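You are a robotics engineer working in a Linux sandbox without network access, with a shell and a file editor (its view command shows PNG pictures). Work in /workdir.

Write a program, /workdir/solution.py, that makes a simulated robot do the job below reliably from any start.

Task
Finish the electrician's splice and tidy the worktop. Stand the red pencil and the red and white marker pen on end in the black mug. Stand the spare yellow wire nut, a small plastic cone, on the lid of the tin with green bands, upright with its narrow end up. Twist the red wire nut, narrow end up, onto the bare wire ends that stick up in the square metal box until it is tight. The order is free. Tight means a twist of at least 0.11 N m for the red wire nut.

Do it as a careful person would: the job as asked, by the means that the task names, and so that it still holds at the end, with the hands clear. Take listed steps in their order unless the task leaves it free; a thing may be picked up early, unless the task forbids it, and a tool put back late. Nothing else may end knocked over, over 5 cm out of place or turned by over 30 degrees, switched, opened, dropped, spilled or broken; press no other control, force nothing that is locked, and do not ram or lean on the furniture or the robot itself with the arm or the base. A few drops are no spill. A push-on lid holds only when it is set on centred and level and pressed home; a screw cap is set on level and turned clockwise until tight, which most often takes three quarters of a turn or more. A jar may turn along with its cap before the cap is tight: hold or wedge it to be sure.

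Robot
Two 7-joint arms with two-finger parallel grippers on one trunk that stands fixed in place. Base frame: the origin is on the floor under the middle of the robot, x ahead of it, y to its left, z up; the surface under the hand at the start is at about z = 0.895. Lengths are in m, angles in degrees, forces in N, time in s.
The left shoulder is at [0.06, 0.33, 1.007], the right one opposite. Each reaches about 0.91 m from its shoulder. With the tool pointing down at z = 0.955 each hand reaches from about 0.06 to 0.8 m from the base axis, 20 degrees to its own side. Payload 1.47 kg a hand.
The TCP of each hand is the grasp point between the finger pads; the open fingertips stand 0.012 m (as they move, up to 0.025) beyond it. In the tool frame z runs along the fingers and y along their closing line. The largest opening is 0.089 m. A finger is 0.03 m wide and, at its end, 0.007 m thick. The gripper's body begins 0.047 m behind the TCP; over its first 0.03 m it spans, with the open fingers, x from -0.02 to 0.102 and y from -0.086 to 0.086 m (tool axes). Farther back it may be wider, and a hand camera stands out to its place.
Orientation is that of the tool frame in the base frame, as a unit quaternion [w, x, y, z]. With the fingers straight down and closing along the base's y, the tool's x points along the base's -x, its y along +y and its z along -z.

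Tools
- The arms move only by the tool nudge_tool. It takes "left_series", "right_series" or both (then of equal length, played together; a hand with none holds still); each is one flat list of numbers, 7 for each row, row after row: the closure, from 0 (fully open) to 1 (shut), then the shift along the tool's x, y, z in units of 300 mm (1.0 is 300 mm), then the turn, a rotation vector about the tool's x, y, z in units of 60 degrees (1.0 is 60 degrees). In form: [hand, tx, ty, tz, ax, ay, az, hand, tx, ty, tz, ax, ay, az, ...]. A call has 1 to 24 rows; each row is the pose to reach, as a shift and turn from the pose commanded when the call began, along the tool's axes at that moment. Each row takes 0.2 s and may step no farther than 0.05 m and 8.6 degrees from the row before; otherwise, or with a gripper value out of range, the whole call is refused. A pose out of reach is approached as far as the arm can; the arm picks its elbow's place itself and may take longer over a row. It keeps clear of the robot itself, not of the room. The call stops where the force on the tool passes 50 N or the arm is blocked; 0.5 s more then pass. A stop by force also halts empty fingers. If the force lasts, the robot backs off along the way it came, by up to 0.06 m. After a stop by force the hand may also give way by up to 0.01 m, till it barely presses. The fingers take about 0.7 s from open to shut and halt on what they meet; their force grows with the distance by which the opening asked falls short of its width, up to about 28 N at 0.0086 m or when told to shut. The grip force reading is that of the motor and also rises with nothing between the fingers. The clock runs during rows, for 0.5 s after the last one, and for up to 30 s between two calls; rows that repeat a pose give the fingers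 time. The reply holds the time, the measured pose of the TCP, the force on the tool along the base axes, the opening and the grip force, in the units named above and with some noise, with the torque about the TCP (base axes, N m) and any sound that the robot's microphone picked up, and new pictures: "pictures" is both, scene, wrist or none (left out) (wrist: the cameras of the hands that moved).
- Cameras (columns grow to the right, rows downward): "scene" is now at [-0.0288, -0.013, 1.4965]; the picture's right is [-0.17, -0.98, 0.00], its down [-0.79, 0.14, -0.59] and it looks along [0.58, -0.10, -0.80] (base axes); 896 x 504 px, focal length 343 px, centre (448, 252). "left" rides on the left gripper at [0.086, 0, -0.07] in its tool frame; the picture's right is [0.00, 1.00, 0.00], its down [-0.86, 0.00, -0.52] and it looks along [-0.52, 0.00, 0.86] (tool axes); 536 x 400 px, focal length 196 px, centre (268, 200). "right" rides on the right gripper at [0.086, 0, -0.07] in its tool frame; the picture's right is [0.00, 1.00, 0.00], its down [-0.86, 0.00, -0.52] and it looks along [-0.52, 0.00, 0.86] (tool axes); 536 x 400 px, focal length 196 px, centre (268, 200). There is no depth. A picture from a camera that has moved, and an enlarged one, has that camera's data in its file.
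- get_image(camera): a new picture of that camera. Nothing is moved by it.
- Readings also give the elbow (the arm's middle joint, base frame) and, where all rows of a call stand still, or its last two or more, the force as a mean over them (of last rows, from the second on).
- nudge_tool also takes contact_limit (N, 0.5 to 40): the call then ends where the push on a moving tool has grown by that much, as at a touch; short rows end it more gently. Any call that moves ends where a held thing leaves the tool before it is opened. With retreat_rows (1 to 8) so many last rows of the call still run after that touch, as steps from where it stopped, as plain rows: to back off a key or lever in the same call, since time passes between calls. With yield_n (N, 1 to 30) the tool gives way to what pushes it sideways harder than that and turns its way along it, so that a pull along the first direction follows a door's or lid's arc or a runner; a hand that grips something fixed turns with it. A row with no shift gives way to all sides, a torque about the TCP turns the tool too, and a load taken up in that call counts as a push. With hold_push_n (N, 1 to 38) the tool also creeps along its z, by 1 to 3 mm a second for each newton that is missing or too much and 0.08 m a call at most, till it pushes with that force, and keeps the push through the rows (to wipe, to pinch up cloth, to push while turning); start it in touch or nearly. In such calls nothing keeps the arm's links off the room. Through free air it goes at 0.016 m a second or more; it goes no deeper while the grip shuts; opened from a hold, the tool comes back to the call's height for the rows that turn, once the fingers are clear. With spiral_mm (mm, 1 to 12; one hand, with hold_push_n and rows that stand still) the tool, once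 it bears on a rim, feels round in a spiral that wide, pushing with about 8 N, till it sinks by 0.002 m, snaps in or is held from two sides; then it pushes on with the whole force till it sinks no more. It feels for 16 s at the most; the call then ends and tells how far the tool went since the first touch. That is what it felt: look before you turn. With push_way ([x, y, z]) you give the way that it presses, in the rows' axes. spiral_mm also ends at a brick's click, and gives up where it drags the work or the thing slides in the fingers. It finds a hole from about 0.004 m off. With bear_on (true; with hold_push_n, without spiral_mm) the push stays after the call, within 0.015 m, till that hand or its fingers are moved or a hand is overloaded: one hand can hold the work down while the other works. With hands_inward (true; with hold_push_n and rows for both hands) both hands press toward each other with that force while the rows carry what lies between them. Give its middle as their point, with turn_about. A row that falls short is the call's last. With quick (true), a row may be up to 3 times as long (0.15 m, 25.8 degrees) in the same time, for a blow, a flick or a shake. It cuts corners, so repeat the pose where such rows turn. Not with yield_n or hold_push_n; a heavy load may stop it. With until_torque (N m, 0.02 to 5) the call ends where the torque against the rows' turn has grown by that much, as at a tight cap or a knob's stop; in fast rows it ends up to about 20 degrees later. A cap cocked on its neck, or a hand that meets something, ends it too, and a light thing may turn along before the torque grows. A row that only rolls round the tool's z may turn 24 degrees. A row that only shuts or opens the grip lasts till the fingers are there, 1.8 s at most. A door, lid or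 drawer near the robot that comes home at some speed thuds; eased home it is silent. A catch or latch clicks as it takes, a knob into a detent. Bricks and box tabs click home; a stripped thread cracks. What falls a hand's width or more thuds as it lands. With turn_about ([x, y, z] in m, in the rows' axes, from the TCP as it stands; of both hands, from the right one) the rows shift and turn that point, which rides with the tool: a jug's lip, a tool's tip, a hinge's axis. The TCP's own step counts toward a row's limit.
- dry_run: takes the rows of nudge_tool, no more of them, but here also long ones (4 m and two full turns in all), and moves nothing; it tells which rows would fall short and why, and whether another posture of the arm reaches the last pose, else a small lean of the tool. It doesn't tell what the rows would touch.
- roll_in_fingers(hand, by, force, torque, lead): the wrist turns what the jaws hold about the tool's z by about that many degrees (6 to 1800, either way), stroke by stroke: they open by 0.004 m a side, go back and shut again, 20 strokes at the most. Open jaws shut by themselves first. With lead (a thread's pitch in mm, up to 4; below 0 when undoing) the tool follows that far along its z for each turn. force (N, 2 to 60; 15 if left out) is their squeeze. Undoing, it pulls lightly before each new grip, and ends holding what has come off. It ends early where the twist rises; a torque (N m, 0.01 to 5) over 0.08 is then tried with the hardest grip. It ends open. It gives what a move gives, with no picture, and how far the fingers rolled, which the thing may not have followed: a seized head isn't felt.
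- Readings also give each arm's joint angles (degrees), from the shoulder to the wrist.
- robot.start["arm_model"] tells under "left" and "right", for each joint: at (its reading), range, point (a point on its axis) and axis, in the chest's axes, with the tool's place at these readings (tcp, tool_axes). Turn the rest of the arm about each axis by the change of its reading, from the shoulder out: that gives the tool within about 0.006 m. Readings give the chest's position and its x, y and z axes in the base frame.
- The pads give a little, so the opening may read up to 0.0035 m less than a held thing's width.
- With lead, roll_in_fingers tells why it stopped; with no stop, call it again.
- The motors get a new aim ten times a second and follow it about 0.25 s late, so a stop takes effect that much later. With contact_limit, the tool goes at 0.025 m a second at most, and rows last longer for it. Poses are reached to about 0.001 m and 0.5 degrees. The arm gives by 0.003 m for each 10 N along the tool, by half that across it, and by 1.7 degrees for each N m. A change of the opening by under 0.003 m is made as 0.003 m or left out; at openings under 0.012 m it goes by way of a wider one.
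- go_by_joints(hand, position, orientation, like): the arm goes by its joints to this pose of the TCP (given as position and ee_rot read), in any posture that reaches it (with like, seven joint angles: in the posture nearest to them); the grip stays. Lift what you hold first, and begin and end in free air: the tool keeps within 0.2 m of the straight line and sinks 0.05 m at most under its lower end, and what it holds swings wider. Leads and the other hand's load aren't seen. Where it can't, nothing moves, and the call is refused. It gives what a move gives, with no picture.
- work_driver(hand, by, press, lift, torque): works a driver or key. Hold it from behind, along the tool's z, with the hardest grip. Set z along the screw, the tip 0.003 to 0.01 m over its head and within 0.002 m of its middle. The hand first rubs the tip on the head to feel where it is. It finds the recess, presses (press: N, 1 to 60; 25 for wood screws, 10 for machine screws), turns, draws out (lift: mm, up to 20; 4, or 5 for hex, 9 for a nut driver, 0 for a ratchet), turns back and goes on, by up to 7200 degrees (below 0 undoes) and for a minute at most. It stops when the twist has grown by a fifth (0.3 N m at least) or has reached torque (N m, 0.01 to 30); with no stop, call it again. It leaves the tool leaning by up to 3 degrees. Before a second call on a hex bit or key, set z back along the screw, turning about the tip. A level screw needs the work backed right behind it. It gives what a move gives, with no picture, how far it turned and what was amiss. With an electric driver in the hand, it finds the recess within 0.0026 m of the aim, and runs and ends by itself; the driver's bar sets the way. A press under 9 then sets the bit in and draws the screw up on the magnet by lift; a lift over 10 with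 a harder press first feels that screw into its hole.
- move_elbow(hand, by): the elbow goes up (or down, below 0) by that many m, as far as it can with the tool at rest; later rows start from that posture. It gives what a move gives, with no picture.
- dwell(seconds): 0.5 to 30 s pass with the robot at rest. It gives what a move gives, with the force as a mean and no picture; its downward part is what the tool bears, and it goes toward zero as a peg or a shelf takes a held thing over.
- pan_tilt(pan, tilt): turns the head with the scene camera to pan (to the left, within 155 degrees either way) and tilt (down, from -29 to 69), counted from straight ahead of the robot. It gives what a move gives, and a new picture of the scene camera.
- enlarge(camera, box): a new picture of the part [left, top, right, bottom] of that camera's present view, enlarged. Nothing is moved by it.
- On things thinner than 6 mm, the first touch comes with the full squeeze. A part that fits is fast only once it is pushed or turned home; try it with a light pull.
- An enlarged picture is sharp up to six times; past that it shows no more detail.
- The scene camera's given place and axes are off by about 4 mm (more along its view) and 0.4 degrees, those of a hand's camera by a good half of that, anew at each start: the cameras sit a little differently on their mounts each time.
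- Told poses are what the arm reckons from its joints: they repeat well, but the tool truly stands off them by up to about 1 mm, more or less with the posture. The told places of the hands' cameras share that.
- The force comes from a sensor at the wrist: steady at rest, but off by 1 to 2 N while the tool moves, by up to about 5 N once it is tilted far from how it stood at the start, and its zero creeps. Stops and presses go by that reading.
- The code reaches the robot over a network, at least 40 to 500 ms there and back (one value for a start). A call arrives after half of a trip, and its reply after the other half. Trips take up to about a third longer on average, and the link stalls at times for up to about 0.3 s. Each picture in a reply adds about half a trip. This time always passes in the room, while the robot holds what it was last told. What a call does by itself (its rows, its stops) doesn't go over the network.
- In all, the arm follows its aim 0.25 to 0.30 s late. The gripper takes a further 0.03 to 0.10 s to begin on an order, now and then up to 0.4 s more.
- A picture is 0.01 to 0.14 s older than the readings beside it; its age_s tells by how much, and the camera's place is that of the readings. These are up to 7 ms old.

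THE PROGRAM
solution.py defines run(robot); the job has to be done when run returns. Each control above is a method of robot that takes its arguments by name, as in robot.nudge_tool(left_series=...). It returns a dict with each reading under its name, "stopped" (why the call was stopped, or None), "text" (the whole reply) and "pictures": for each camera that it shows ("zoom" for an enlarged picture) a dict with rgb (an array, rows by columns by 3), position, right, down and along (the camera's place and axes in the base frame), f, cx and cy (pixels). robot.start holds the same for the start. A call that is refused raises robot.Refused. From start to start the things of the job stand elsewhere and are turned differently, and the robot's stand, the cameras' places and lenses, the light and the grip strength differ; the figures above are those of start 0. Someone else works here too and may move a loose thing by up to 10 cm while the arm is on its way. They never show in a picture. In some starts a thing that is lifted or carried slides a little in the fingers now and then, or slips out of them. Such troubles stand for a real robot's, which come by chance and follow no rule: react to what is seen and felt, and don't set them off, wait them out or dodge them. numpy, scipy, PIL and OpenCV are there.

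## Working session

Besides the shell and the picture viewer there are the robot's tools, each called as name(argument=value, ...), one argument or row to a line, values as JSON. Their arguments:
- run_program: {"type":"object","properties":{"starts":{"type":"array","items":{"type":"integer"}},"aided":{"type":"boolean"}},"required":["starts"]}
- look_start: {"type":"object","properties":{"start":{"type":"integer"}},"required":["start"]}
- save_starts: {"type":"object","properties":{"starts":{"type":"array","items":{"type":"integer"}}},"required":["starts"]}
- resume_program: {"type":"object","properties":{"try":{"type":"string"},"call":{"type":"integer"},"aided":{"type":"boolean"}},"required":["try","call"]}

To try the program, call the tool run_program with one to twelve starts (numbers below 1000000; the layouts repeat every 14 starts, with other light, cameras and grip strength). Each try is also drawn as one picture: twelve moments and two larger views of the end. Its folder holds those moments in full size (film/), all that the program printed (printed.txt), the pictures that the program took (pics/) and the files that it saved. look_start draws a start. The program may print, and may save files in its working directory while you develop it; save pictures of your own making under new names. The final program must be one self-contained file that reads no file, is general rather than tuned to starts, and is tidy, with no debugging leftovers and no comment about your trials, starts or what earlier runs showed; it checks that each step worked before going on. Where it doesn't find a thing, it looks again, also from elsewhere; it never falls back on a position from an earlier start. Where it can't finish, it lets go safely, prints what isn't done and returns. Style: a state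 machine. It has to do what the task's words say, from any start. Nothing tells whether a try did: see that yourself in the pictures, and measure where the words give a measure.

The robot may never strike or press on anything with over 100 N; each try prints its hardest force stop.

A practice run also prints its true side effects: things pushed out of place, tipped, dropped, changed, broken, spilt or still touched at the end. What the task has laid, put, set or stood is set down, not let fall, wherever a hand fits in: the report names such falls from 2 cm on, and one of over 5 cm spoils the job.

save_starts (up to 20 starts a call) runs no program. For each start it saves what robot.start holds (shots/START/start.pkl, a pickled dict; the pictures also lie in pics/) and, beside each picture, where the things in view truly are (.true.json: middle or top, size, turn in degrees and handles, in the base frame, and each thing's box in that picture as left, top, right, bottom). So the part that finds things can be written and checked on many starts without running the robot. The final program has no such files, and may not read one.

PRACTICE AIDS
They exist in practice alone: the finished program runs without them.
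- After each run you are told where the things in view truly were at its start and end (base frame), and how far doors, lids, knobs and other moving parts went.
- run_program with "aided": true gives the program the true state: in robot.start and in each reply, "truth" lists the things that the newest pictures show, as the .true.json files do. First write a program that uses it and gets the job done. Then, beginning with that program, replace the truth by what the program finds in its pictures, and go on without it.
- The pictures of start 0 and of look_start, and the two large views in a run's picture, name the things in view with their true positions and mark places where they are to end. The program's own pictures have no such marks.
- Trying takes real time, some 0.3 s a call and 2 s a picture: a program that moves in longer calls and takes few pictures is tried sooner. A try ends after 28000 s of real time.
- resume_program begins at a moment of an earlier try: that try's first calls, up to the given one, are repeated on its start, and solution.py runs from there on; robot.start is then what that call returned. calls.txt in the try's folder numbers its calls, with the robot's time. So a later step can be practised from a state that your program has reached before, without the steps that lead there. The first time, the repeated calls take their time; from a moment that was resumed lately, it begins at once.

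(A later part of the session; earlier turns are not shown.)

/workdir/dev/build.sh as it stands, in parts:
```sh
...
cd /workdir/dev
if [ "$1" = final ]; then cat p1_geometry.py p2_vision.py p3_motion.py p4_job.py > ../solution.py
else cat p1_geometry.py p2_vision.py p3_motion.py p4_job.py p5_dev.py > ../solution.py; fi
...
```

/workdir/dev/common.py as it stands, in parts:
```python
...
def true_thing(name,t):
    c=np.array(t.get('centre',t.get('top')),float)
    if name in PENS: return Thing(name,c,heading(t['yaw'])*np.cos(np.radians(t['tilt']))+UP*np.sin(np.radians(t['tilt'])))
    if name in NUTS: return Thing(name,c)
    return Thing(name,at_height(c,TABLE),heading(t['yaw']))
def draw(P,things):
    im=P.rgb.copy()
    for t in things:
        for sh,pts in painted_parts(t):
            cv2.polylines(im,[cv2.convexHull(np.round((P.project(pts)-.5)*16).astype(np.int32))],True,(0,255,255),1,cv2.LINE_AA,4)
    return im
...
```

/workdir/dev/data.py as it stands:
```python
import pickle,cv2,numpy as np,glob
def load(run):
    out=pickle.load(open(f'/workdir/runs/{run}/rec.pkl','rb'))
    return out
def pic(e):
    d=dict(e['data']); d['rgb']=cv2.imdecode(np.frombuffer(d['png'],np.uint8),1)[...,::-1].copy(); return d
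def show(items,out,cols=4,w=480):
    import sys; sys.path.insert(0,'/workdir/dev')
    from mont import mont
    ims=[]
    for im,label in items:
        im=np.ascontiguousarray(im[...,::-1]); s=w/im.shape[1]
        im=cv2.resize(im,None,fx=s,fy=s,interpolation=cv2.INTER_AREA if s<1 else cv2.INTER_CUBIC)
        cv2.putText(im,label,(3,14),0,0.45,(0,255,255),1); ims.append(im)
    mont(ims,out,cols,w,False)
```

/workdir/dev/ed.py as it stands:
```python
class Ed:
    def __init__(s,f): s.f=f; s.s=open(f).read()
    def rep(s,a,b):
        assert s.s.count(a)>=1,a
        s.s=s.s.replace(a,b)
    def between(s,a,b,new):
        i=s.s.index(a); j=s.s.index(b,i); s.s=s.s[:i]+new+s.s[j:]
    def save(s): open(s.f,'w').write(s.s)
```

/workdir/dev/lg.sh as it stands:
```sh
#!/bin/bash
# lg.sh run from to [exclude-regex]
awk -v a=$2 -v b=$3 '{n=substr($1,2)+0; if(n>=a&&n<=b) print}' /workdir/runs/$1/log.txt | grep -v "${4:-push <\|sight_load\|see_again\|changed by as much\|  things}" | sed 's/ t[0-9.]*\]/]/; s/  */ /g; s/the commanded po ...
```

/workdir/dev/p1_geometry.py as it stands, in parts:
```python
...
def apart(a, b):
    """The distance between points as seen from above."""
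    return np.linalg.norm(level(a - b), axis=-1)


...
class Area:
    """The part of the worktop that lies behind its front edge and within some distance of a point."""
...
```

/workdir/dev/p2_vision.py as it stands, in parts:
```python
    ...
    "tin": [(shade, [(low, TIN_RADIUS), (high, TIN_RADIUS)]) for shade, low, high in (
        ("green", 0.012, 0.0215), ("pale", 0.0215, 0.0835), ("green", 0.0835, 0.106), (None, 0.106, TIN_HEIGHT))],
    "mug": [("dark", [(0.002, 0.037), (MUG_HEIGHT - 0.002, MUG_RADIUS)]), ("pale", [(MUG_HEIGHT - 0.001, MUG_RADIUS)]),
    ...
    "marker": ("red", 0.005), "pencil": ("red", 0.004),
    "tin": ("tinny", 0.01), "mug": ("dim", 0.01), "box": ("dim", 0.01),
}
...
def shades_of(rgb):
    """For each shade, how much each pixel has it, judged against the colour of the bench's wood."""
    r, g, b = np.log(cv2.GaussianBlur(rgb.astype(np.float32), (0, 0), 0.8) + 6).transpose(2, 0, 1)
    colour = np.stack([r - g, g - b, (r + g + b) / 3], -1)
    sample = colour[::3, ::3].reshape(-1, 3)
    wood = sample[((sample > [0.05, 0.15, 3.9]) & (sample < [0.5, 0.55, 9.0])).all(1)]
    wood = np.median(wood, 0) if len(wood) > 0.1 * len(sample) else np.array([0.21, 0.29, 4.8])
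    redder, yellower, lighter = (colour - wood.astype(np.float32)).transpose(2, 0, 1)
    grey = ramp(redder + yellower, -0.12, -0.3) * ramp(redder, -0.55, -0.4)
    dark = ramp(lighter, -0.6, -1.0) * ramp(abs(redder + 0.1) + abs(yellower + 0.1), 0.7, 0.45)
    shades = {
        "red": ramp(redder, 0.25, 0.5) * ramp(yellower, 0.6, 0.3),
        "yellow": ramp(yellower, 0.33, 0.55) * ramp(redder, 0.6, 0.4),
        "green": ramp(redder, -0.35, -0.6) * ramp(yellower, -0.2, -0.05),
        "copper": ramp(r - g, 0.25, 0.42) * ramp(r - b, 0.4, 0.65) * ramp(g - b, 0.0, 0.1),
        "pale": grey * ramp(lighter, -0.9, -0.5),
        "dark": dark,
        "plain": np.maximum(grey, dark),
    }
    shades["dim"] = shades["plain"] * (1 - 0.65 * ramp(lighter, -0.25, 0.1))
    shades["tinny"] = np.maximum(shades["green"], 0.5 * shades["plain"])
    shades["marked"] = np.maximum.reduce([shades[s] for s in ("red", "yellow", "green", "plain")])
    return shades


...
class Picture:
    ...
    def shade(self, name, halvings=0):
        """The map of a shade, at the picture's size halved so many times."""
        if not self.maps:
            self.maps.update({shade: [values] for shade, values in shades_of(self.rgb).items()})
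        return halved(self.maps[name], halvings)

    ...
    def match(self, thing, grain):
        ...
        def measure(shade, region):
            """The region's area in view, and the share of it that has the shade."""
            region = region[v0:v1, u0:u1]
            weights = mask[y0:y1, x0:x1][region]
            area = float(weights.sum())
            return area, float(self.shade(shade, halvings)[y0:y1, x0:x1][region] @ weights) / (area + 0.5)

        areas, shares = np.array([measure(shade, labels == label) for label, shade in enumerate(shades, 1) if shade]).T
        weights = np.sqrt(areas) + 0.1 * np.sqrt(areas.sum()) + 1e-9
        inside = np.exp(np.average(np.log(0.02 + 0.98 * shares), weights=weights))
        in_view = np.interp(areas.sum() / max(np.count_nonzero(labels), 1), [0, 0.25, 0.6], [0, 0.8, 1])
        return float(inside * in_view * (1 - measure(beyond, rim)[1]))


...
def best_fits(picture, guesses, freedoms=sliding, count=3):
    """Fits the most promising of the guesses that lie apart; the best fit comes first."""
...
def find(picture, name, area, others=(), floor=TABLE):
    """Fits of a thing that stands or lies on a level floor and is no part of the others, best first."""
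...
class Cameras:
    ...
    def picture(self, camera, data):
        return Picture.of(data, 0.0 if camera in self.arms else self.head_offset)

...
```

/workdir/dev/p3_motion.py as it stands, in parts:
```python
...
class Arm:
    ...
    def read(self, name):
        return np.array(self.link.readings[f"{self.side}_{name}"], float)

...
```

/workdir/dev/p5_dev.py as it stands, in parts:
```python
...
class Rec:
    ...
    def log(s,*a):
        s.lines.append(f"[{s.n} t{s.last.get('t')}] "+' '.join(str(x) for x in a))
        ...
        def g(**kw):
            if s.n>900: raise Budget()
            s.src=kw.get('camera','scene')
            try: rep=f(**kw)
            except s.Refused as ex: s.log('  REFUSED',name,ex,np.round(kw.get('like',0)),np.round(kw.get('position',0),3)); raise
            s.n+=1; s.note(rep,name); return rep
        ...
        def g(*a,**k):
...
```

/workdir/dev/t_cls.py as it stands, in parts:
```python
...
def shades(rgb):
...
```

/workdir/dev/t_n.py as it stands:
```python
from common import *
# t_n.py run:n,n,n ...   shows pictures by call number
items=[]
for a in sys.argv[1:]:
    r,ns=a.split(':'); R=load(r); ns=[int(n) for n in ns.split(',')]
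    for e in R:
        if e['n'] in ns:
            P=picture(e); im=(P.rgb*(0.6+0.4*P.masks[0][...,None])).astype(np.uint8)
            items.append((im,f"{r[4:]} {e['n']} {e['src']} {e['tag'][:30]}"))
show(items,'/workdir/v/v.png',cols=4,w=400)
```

View /workdir/v/v.png

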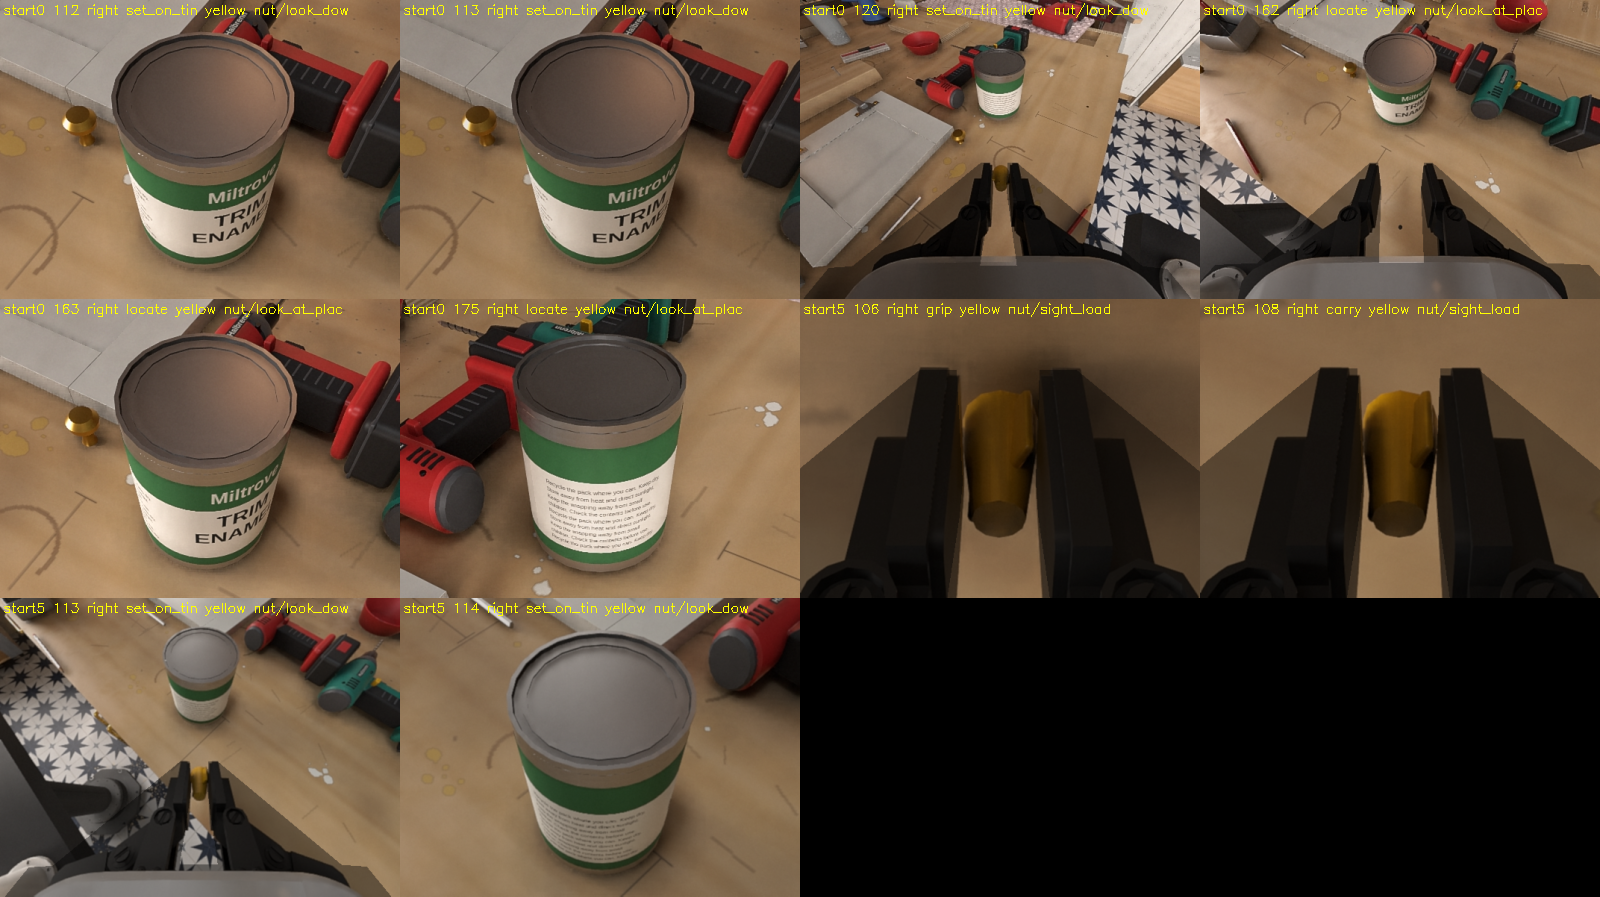

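```bash
cd /workdir/dev; python3 - <<'EOF'
from ed import Ed
e=Ed('p2_vision.py')
e.rep('''        in_view = np.interp(areas.sum() / max(np.count_nonzero(labels), 1), [0, 0.25, 0.6], [0, 0.8, 1])
''','''        in_view = np.interp(measure(beyond, labels > 0)[0] / max(np.count_nonzero(labels), 1), [0, 0.25, 0.6], [0, 0.8, 1])
''')
e.save()
EOF
cat > t_f.py <<'EOF'
from common import *
# t_f.py name shades run:n,n ... : fit from the truth, show shades
name=sys.argv[1]; items=[]
for a in sys.argv[3:]:
    r,ns=a.split(':'); R=load(r); ns=[int(n) for n in ns.split(',')]
    for e in R:
        if e['n'] in ns:
            P=picture(e); T=true_thing(name,e['truth'][name]); F=best_fits(P,[T])[0]
            G=find(P,name,Area(.3,T.centre,.25))
            print(r,e['n'],'fit %.2f'%F.score,(F.centre-T.centre)*1000,[(round(g.score,2),round(float(apart(g.centre,T.centre))*1000)) for g in G])
            sh=(np.dstack([P.shade(n) for n in sys.argv[2].split(',')])*255).astype(np.uint8)
            items+=[(draw(P,[F]),f"{r[4:]} {e['n']} {F.score:.2f}"),(sh,'')]
show(items,'/workdir/v/v.png',cols=4,w=400)
EOF
python3 t_f.py tin plain,green,pale 011_start0:112,163,175 011_start5:113,114,123
```

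```text
011_start0 112 fit 0.62 [-0.4  1.4  0. ] [(0.62, 1)]
011_start0 163 fit 0.63 [-0.4  1.4  0. ] [(0.62, 1), (0.62, 1), (0.62, 1)]
011_start0 175 fit 0.85 [-0.5 -0.9  0. ] [(0.85, 1), (0.85, 1), (0.85, 1), (0.85, 1)]
011_start5 113 fit 0.53 [4.7 4.2 0. ] [(0.53, 6)]
011_start5 114 fit 0.57 [3.4 3.8 0. ] [(0.57, 4), (0.57, 4), (0.57, 4)]
011_start5 123 fit 0.51 [3.9 4.7 0. ] [(0.51, 6), (0.51, 6), (0.51, 6)]
```

View /workdir/v/v.png

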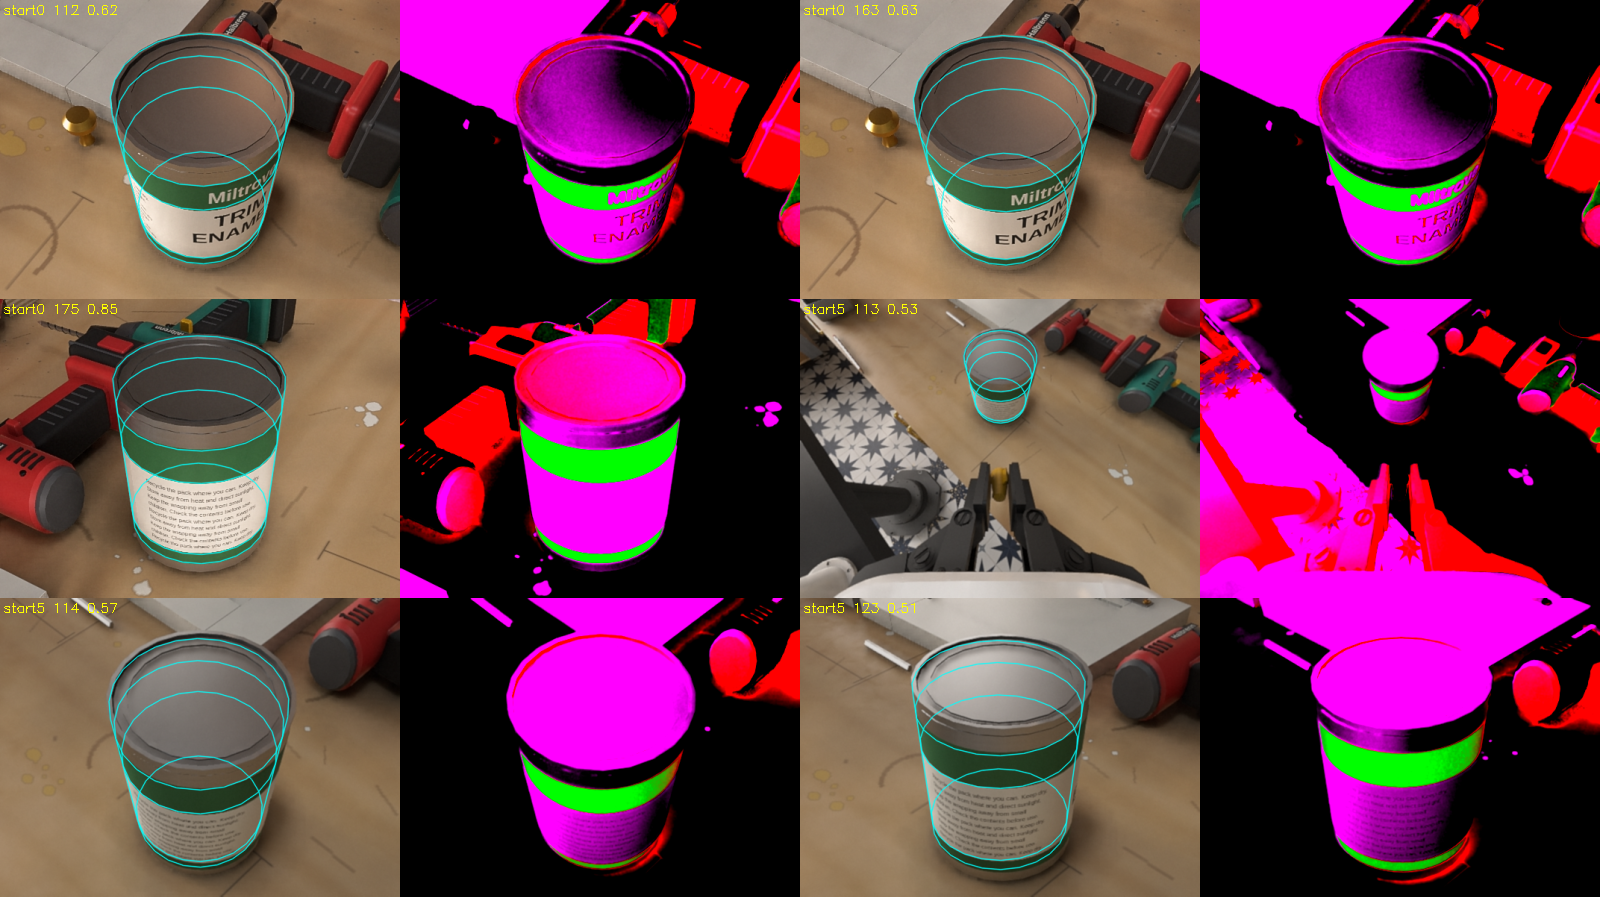

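```bash
cd /workdir/dev; python3 - <<'EOF'
from ed import Ed
e=Ed('p2_vision.py')
e.rep('("pale", 0.0215, 0.0835)','("label", 0.0215, 0.0835)')
e.rep('"tin": ("tinny", 0.01)','"tin": ("green", 0.01)')
e.rep('''shades["tinny"] = np.maximum(shades["green"], 0.5 * shades["plain"])''','''shades["label"] = np.maximum(shades["pale"], 0.6 * (1 - shades["green"]))''')
e.save()
EOF
python3 t_f.py tin plain,green,pale 011_start0:112,163,175 011_start5:113,114,123; ./lg.sh 011_start3 218 262 | grep -v "look_down\|find s"; ./lg.sh 011_start6 240 283 | grep -v "look_down\|find s"; python3 t_n.py 011_start3:222,254,295,296,303,304,305,306 011_start6:254,255,256,257,258,276,277,278,279,280
```

```text
011_start0 112 fit 0.79 [0. 0. 0.] [(0.79, 1), (0.79, 1)]
011_start0 163 fit 0.79 [0. 0. 0.] [(0.79, 1), (0.79, 1)]
011_start0 175 fit 0.96 [-0.5 -0.9  0. ] [(0.96, 1), (0.96, 1), (0.96, 1), (0.38, 68), (0.38, 68)]
011_start5 113 fit 0.66 [4.7 4.2 0. ] [(0.66, 6)]
011_start5 114 fit 0.75 [3.7 2.5 0. ] [(0.75, 5)]
011_start5 123 fit 0.75 [4.2 3.3 0. ] [(0.75, 5), (0.75, 5), (0.75, 5), (0.3, 65)]
[218] STATE grip pencil left q [ 28 0 7 126 3 29 -6]
[220] feel True foot None <pose [0.511 0.014 0.924] yaw -38 tilt 25>
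[222] TRUTH in hand pencil [-2.2 -0.1 -0.5] tilt 55 thought 0 w 0.0076
[222] fit <pencil [ 0.554 -0.019 0.899] ax [ 0.78 -0.62 0. ] s0.76 err [ 1.2 -0.4]>
[223] STATE carry pencil left q [ 28 0 7 126 3 29 -6]
[224] TRUTH in hand pencil [-2.4 -0.5 -0.1] tilt 55 thought 0 w 0.0076
[224] fit <pencil [ 0.554 -0.02 0.944] ax [ 0.78 -0.62 -0. ] s0.73 err [ 1.1 -0.6]>
[224] STATE put_in_mug pencil left q [ 28 0 7 126 3 29 -6]
[225] stopped go_by_joints stopped (left hand): the held thing left the tool; 
[225] TROUBLE the left arm was stopped: stopped (left hand): the held thing left the tool; 
[225] STATE recover pencil left q [ 26 -4 8 111 3 46 -6]
[227] STATE survey pencil left q [ 26 -4 8 109 3 49 -6]
[235] STATE locate pencil left q [-44 -22 1 96 1 106 -63]
[240] fit <marker [0.587 0.29 0.974] ax [-0.05 -0.15 0.99] s0.80 err [-1.5 -5.2]>
[240] look_at_place None
[244] grasp (left, <pose [0.512 0.017 0.922] yaw -39 tilt 10>, 0.4030, False)
[244] STATE approach pencil left q [ 32 1 3 101 0 64 0]
[247] fit <pencil [ 0.55 -0.013 0.899] ax [-0.78 0.63 0. ] s0.87 err [-4. 3.7]>
[249] STATE grip pencil left q [ 42 7 -8 112 2 51 -6]
[252] feel True foot None <pose [0.507 0.021 0.923] yaw -39 tilt 10>
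[254] TRUTH in hand pencil [5.1 0.8 1. ] tilt 59 thought 0 w 0.008
[254] fit <pencil [ 0.571 -0.029 0.899] ax [-0.78 0.62 0.01] s0.78 err [ 16.7 -12.4]>
[255] TROUBLE it does not sit in the fingers as planned
[255] STATE recover pencil left q [ 42 10 -8 115 3 45 -7]
[256] STATE survey pencil left q [ 42 7 -7 112 2 51 -6]
[241] grasp (left, <pose [ 0.543 -0.18 0.922] yaw -2 tilt 55>, 4.2237, False)
[241] STATE approach pencil left q [42 35 1 54 -1 77 0]
[245] fit <pencil [ 0.611 -0.181 0.899] ax [ 1. -0.03 0. ] s0.93 err [ 8.5 -0.5]>
[247] STATE grip pencil left q [ 57 29 -2 93 -70 43 102]
[249] feel True foot None <pose [ 0.545 -0.18 0.922] yaw -2 tilt 55>
[251] TRUTH in hand pencil [-5.1 -0.6 -6.3] tilt 0 thought 0 w 0.0076
[251] fit <pencil [ 0.611 -0.18 0.9 ] ax [ 1. -0.03 0. ] s0.86 err [8.4 0.6]>
[252] STATE carry pencil left q [ 57 29 -2 93 -70 44 102]
[253] TRUTH in hand pencil [-5.7 -1.3 -6.1] tilt 0 thought 0 w 0.0076
[253] fit <pencil [ 0.613 -0.18 0.944] ax [ 1. -0.03 0. ] s0.82 err [8.6 0.2]>
[253] STATE put_in_mug pencil left q [ 57 29 -2 93 -70 44 102]
[257] TRUTH in hand pencil [-4.6 0.1 -6.8] tilt 90 thought -90 w 0.0076
[257] fit <pencil [0.472 0.285 1.133] ax [-0. -0. -1.] s0.78 err [ 2. -0.3]>
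[258] TRUTH in hand pencil [-14.6 -0.9 -20.8] tilt 90 thought -90 w 0.0076
[258] find left (<mug [0.461 0.297 0.895] ax [ 0.95 -0.31 0. ] s0.55 err [1.6 2.3]>, <mug [0.461 0.296 0.895] ax [ 0.96 -0.28 0. ] s0.55 err [2. 1.3]>)
[258] confirm_place None
[261] feel False foot [0.47 0.2866 0.8847] <pose [0.467 0.263 1.055] yaw 260 tilt -35>
[261] TROUBLE the mug's floor was not felt
[261] STATE recover pencil left q [ 36 -8 -8 115 -34 86 -65]
[262] STATE survey pencil left q [ 36 -4 -5 86 -35 108 -78]
[267] TRUTH in hand pencil [-15. -0.4 -20.5] tilt 55 thought -55 w 0.0076
[268] TRUTH in hand pencil [-15. -0.4 -21.5] tilt 55 thought -55 w 0.0076
[269] TRUTH in hand pencil [-15. -0.4 -21.5] tilt 55 thought -55 w 0.0076
[270] TRUTH in hand pencil [-15. -0.4 -20.5] tilt 55 thought -55 w 0.0076
[271] TRUTH in hand pencil [-15. -0.4 -20.5] tilt 55 thought -55 w 0.0076
[272] TRUTH in hand pencil [-15. -0.4 -20.5] tilt 55 thought -55 w 0.0076
[272] STATE carry pencil left q [-44 -22 1 96 0 106 -63]
[273] TRUTH in hand pencil [-15. -0.4 -20.5] tilt 55 thought -55 w 0.0076
[273] fit <pencil [0.329 0.541 1.137] ax [ 0.54 -0.2 -0.82] s0.76 err [14.8 -4.1]>
[273] STATE put_in_mug pencil left q [-44 -22 1 96 0 106 -63]
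[278] TRUTH in hand pencil [-16. 0.1 -20.6] tilt 90 thought -90 w 0.0076
[278] fit <pencil [0.481 0.299 1.152] ax [ 0. 0. -1.] s0.78 err [ 1.4 -1.8]>
[279] TRUTH in hand pencil [-15.2 -0.3 -21.2] tilt 90 thought -90 w 0.0076
[279] find left (<mug [0.46 0.297 0.895] ax [ 0.96 -0.28 0. ] s0.54 err [1.4 1.8]>, <mug [0.461 0.299 0.895] ax [ 0.95 -0.32 0. ] s0.54 err [2.3 3.6]>)
[280] TRUTH in hand pencil [-15.2 -0.3 -21.2] tilt 90 thought -90 w 0.0076
[280] confirm_place None
[283] feel False foot [0.4796 0.2985 0.8839] <pose [0.472 0.278 1.054] yaw 250 tilt -35>
[283] TROUBLE the mug's floor was not felt
[283] STATE recover pencil left q [ 17 -14 7 122 -34 77 -76]
```

View /workdir/v/v.png

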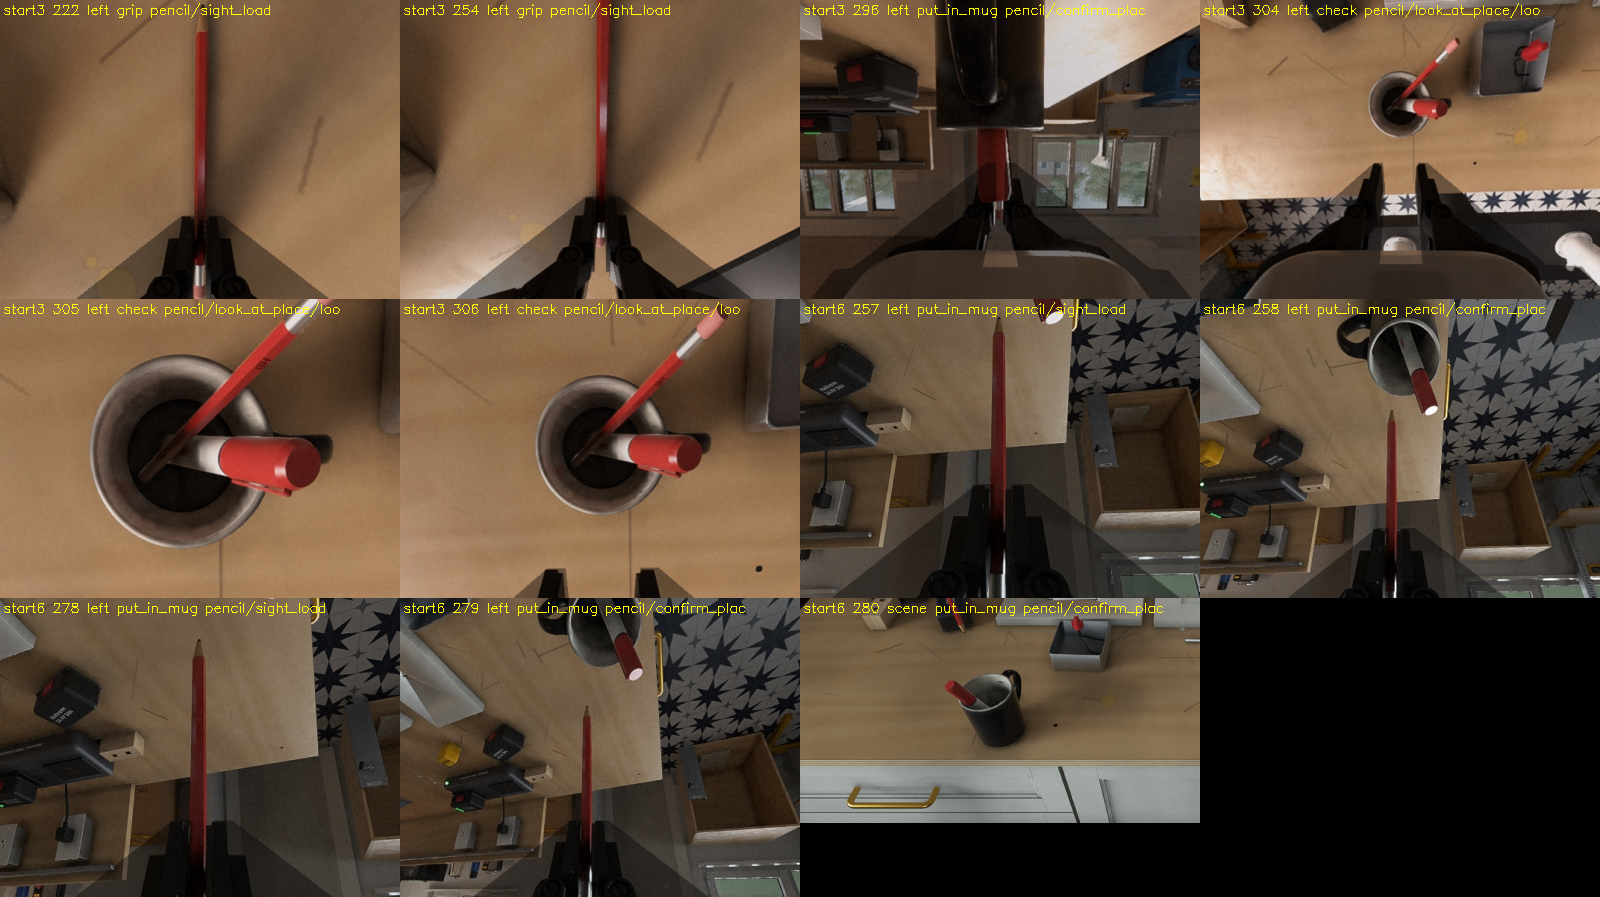

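```bash
cd /workdir/dev; python3 t_f.py mug dark,red,pale 011_start3:304,305 011_start6:258,280 011_start5:455,456 011_start1:252,253; cat > sm.py <<'EOF'
import sys,re,glob,numpy as np
for d in sorted(glob.glob(f'/workdir/runs/{sys.argv[1]}_start*'),key=lambda d:int(d.split('start')[1])):
    L=open(d+'/log.txt').read().split('\n'); ev=[]; prev=None
    for l in L:
        n=l.split(' ')[0][1:]
        if 'TROUBLE' in l: ev.append(n+':'+re.sub(r'the (left|right) \w+ was stopped: stopped[^:]*: ','',l.split('TROUBLE ')[1])[:42])
        if 'REFUSED' in l or 'SOUND' in l or 'BUDGET' in l or 'Traceback' in l: ev.append(n+':'+l.split(']',1)[1].strip()[:110])
        if 'STATE set_down' in l or 'STATE regrip' in l: ev.append(n+':'+l.split('STATE ')[1].split(' q')[0])
        if 'look_down None' in l: ev.append(n+':miss')
        m=re.search(r'TRUTH moved (.*?) \[(.*?)\] -> \[(.*?)\]',l)
        if m:
            a,b=(np.array(x.replace(',',' ').split(),float) for x in m.groups()[1:])
            if not(a[2]>0.96 and m[1] in('marker','pencil')): ev.append(f"{n}:MOVED {m[1]} {np.linalg.norm(a-b)*1000:.0f}")
        if 'STATE grip' in l: prev=None
        m=re.search(r'TRUTH in hand (.*?) \[(.*?)\]',l)
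        if m:
            v=np.array(m[2].split(),float)
            if prev is not None and np.linalg.norm(v-prev)>2.5: ev.append(f"{n}:SLID {m[1]} {(v-prev).round()}")
            prev=v
    print(d.split('/')[-1],L[-2].split(']')[0],'; '.join(ev)[:int(sys.argv[2]) if len(sys.argv)>2 else 600])
EOF
python3 sm.py 011 400
```

```text
011_start3 304 fit 0.53 [-2.9  0.9  0. ] [(0.53, 2), (0.36, 147)]
011_start3 305 fit 0.55 [-2.1  1.   0. ] [(0.55, 2), (0.55, 2), (0.55, 2)]
011_start6 258 fit 0.55 [1.2 0.7 0. ] [(0.55, 3), (0.55, 2), (0.54, 1), (0.34, 218), (0.34, 214)]
011_start6 280 fit 0.70 [2.  6.7 0. ] [(0.71, 9), (0.7, 9), (0.7, 8), (0.32, 224), (0.32, 249)]
011_start5 455 fit 0.63 [ 0.5 -0.9  0. ] [(0.63, 1), (0.35, 38)]
011_start5 456 fit 0.59 [ 1.9 -1.2  0. ] [(0.59, 2), (0.59, 2), (0.59, 2), (0.59, 2), (0.33, 30), (0.33, 30)]
011_start0 [324 t427.8 114:miss; 123:the held thing left the tool; the commande; 150:set_down yellow nut right; 168:miss; 226:miss; 260:SLID marker [-2.  1.  3.]
011_start1 [257 t337.4 133:miss; 157:miss
011_start2 [233 t341.3 140:miss; 215:SLID pencil [-11.   0. -11.]
011_start3 [516 t612.4 30:MOVED pencil 33; 31:MOVED pencil 21; 138:miss; 147:miss; 154:miss; 158:miss; 192:SLID marker [4. 0. 3.]; 225:the held thing left the tool; the commande; 255:it does not sit in the fingers as planned; 309:miss; 316:miss; 324:miss; 329:miss; 338:miss; 342:miss; 347:miss; 357:miss; 363:miss; 374:miss; 377:miss; 382:miss; 385:miss; 393:miss; 396:miss; 396:the mug is nowhere to be seen; 415:miss; 42
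011_start5 [461 t711.8 120:miss; 129:miss; 137:miss; 140:miss; 156:miss; 162:miss; 174:miss; 178:miss; 186:miss; 191:miss; 195:miss; 198:miss; 201:miss; 205:miss; 205:the tin is nowhere to be seen; 225:miss; 234:miss; 242:miss; 245:miss; 261:miss; 267:miss; 279:miss; 283:miss; 291:miss; 296:miss; 300:miss; 303:miss; 306:miss; 311:miss; 311:the tin is nowhere to be seen; 331:miss; 340:miss; 346:miss; 349:miss; 453:miss
011_start6 [419 t623.4 17:miss; 26:miss; 142:miss; 183:MOVED marker 57; 184:the marker is no longer where it was; 185:MOVED marker 25; 258:SLID pencil [-10.  -1. -14.]; 261:the mug's floor was not felt; 283:the mug's floor was not felt; 301:the mug's floor was not felt; 320:the mug's floor was not felt; 338:the mug's floor was not felt; 357:the mug's floor was not felt; 375:the mug's floor was not felt; 394:the mug's fl
```

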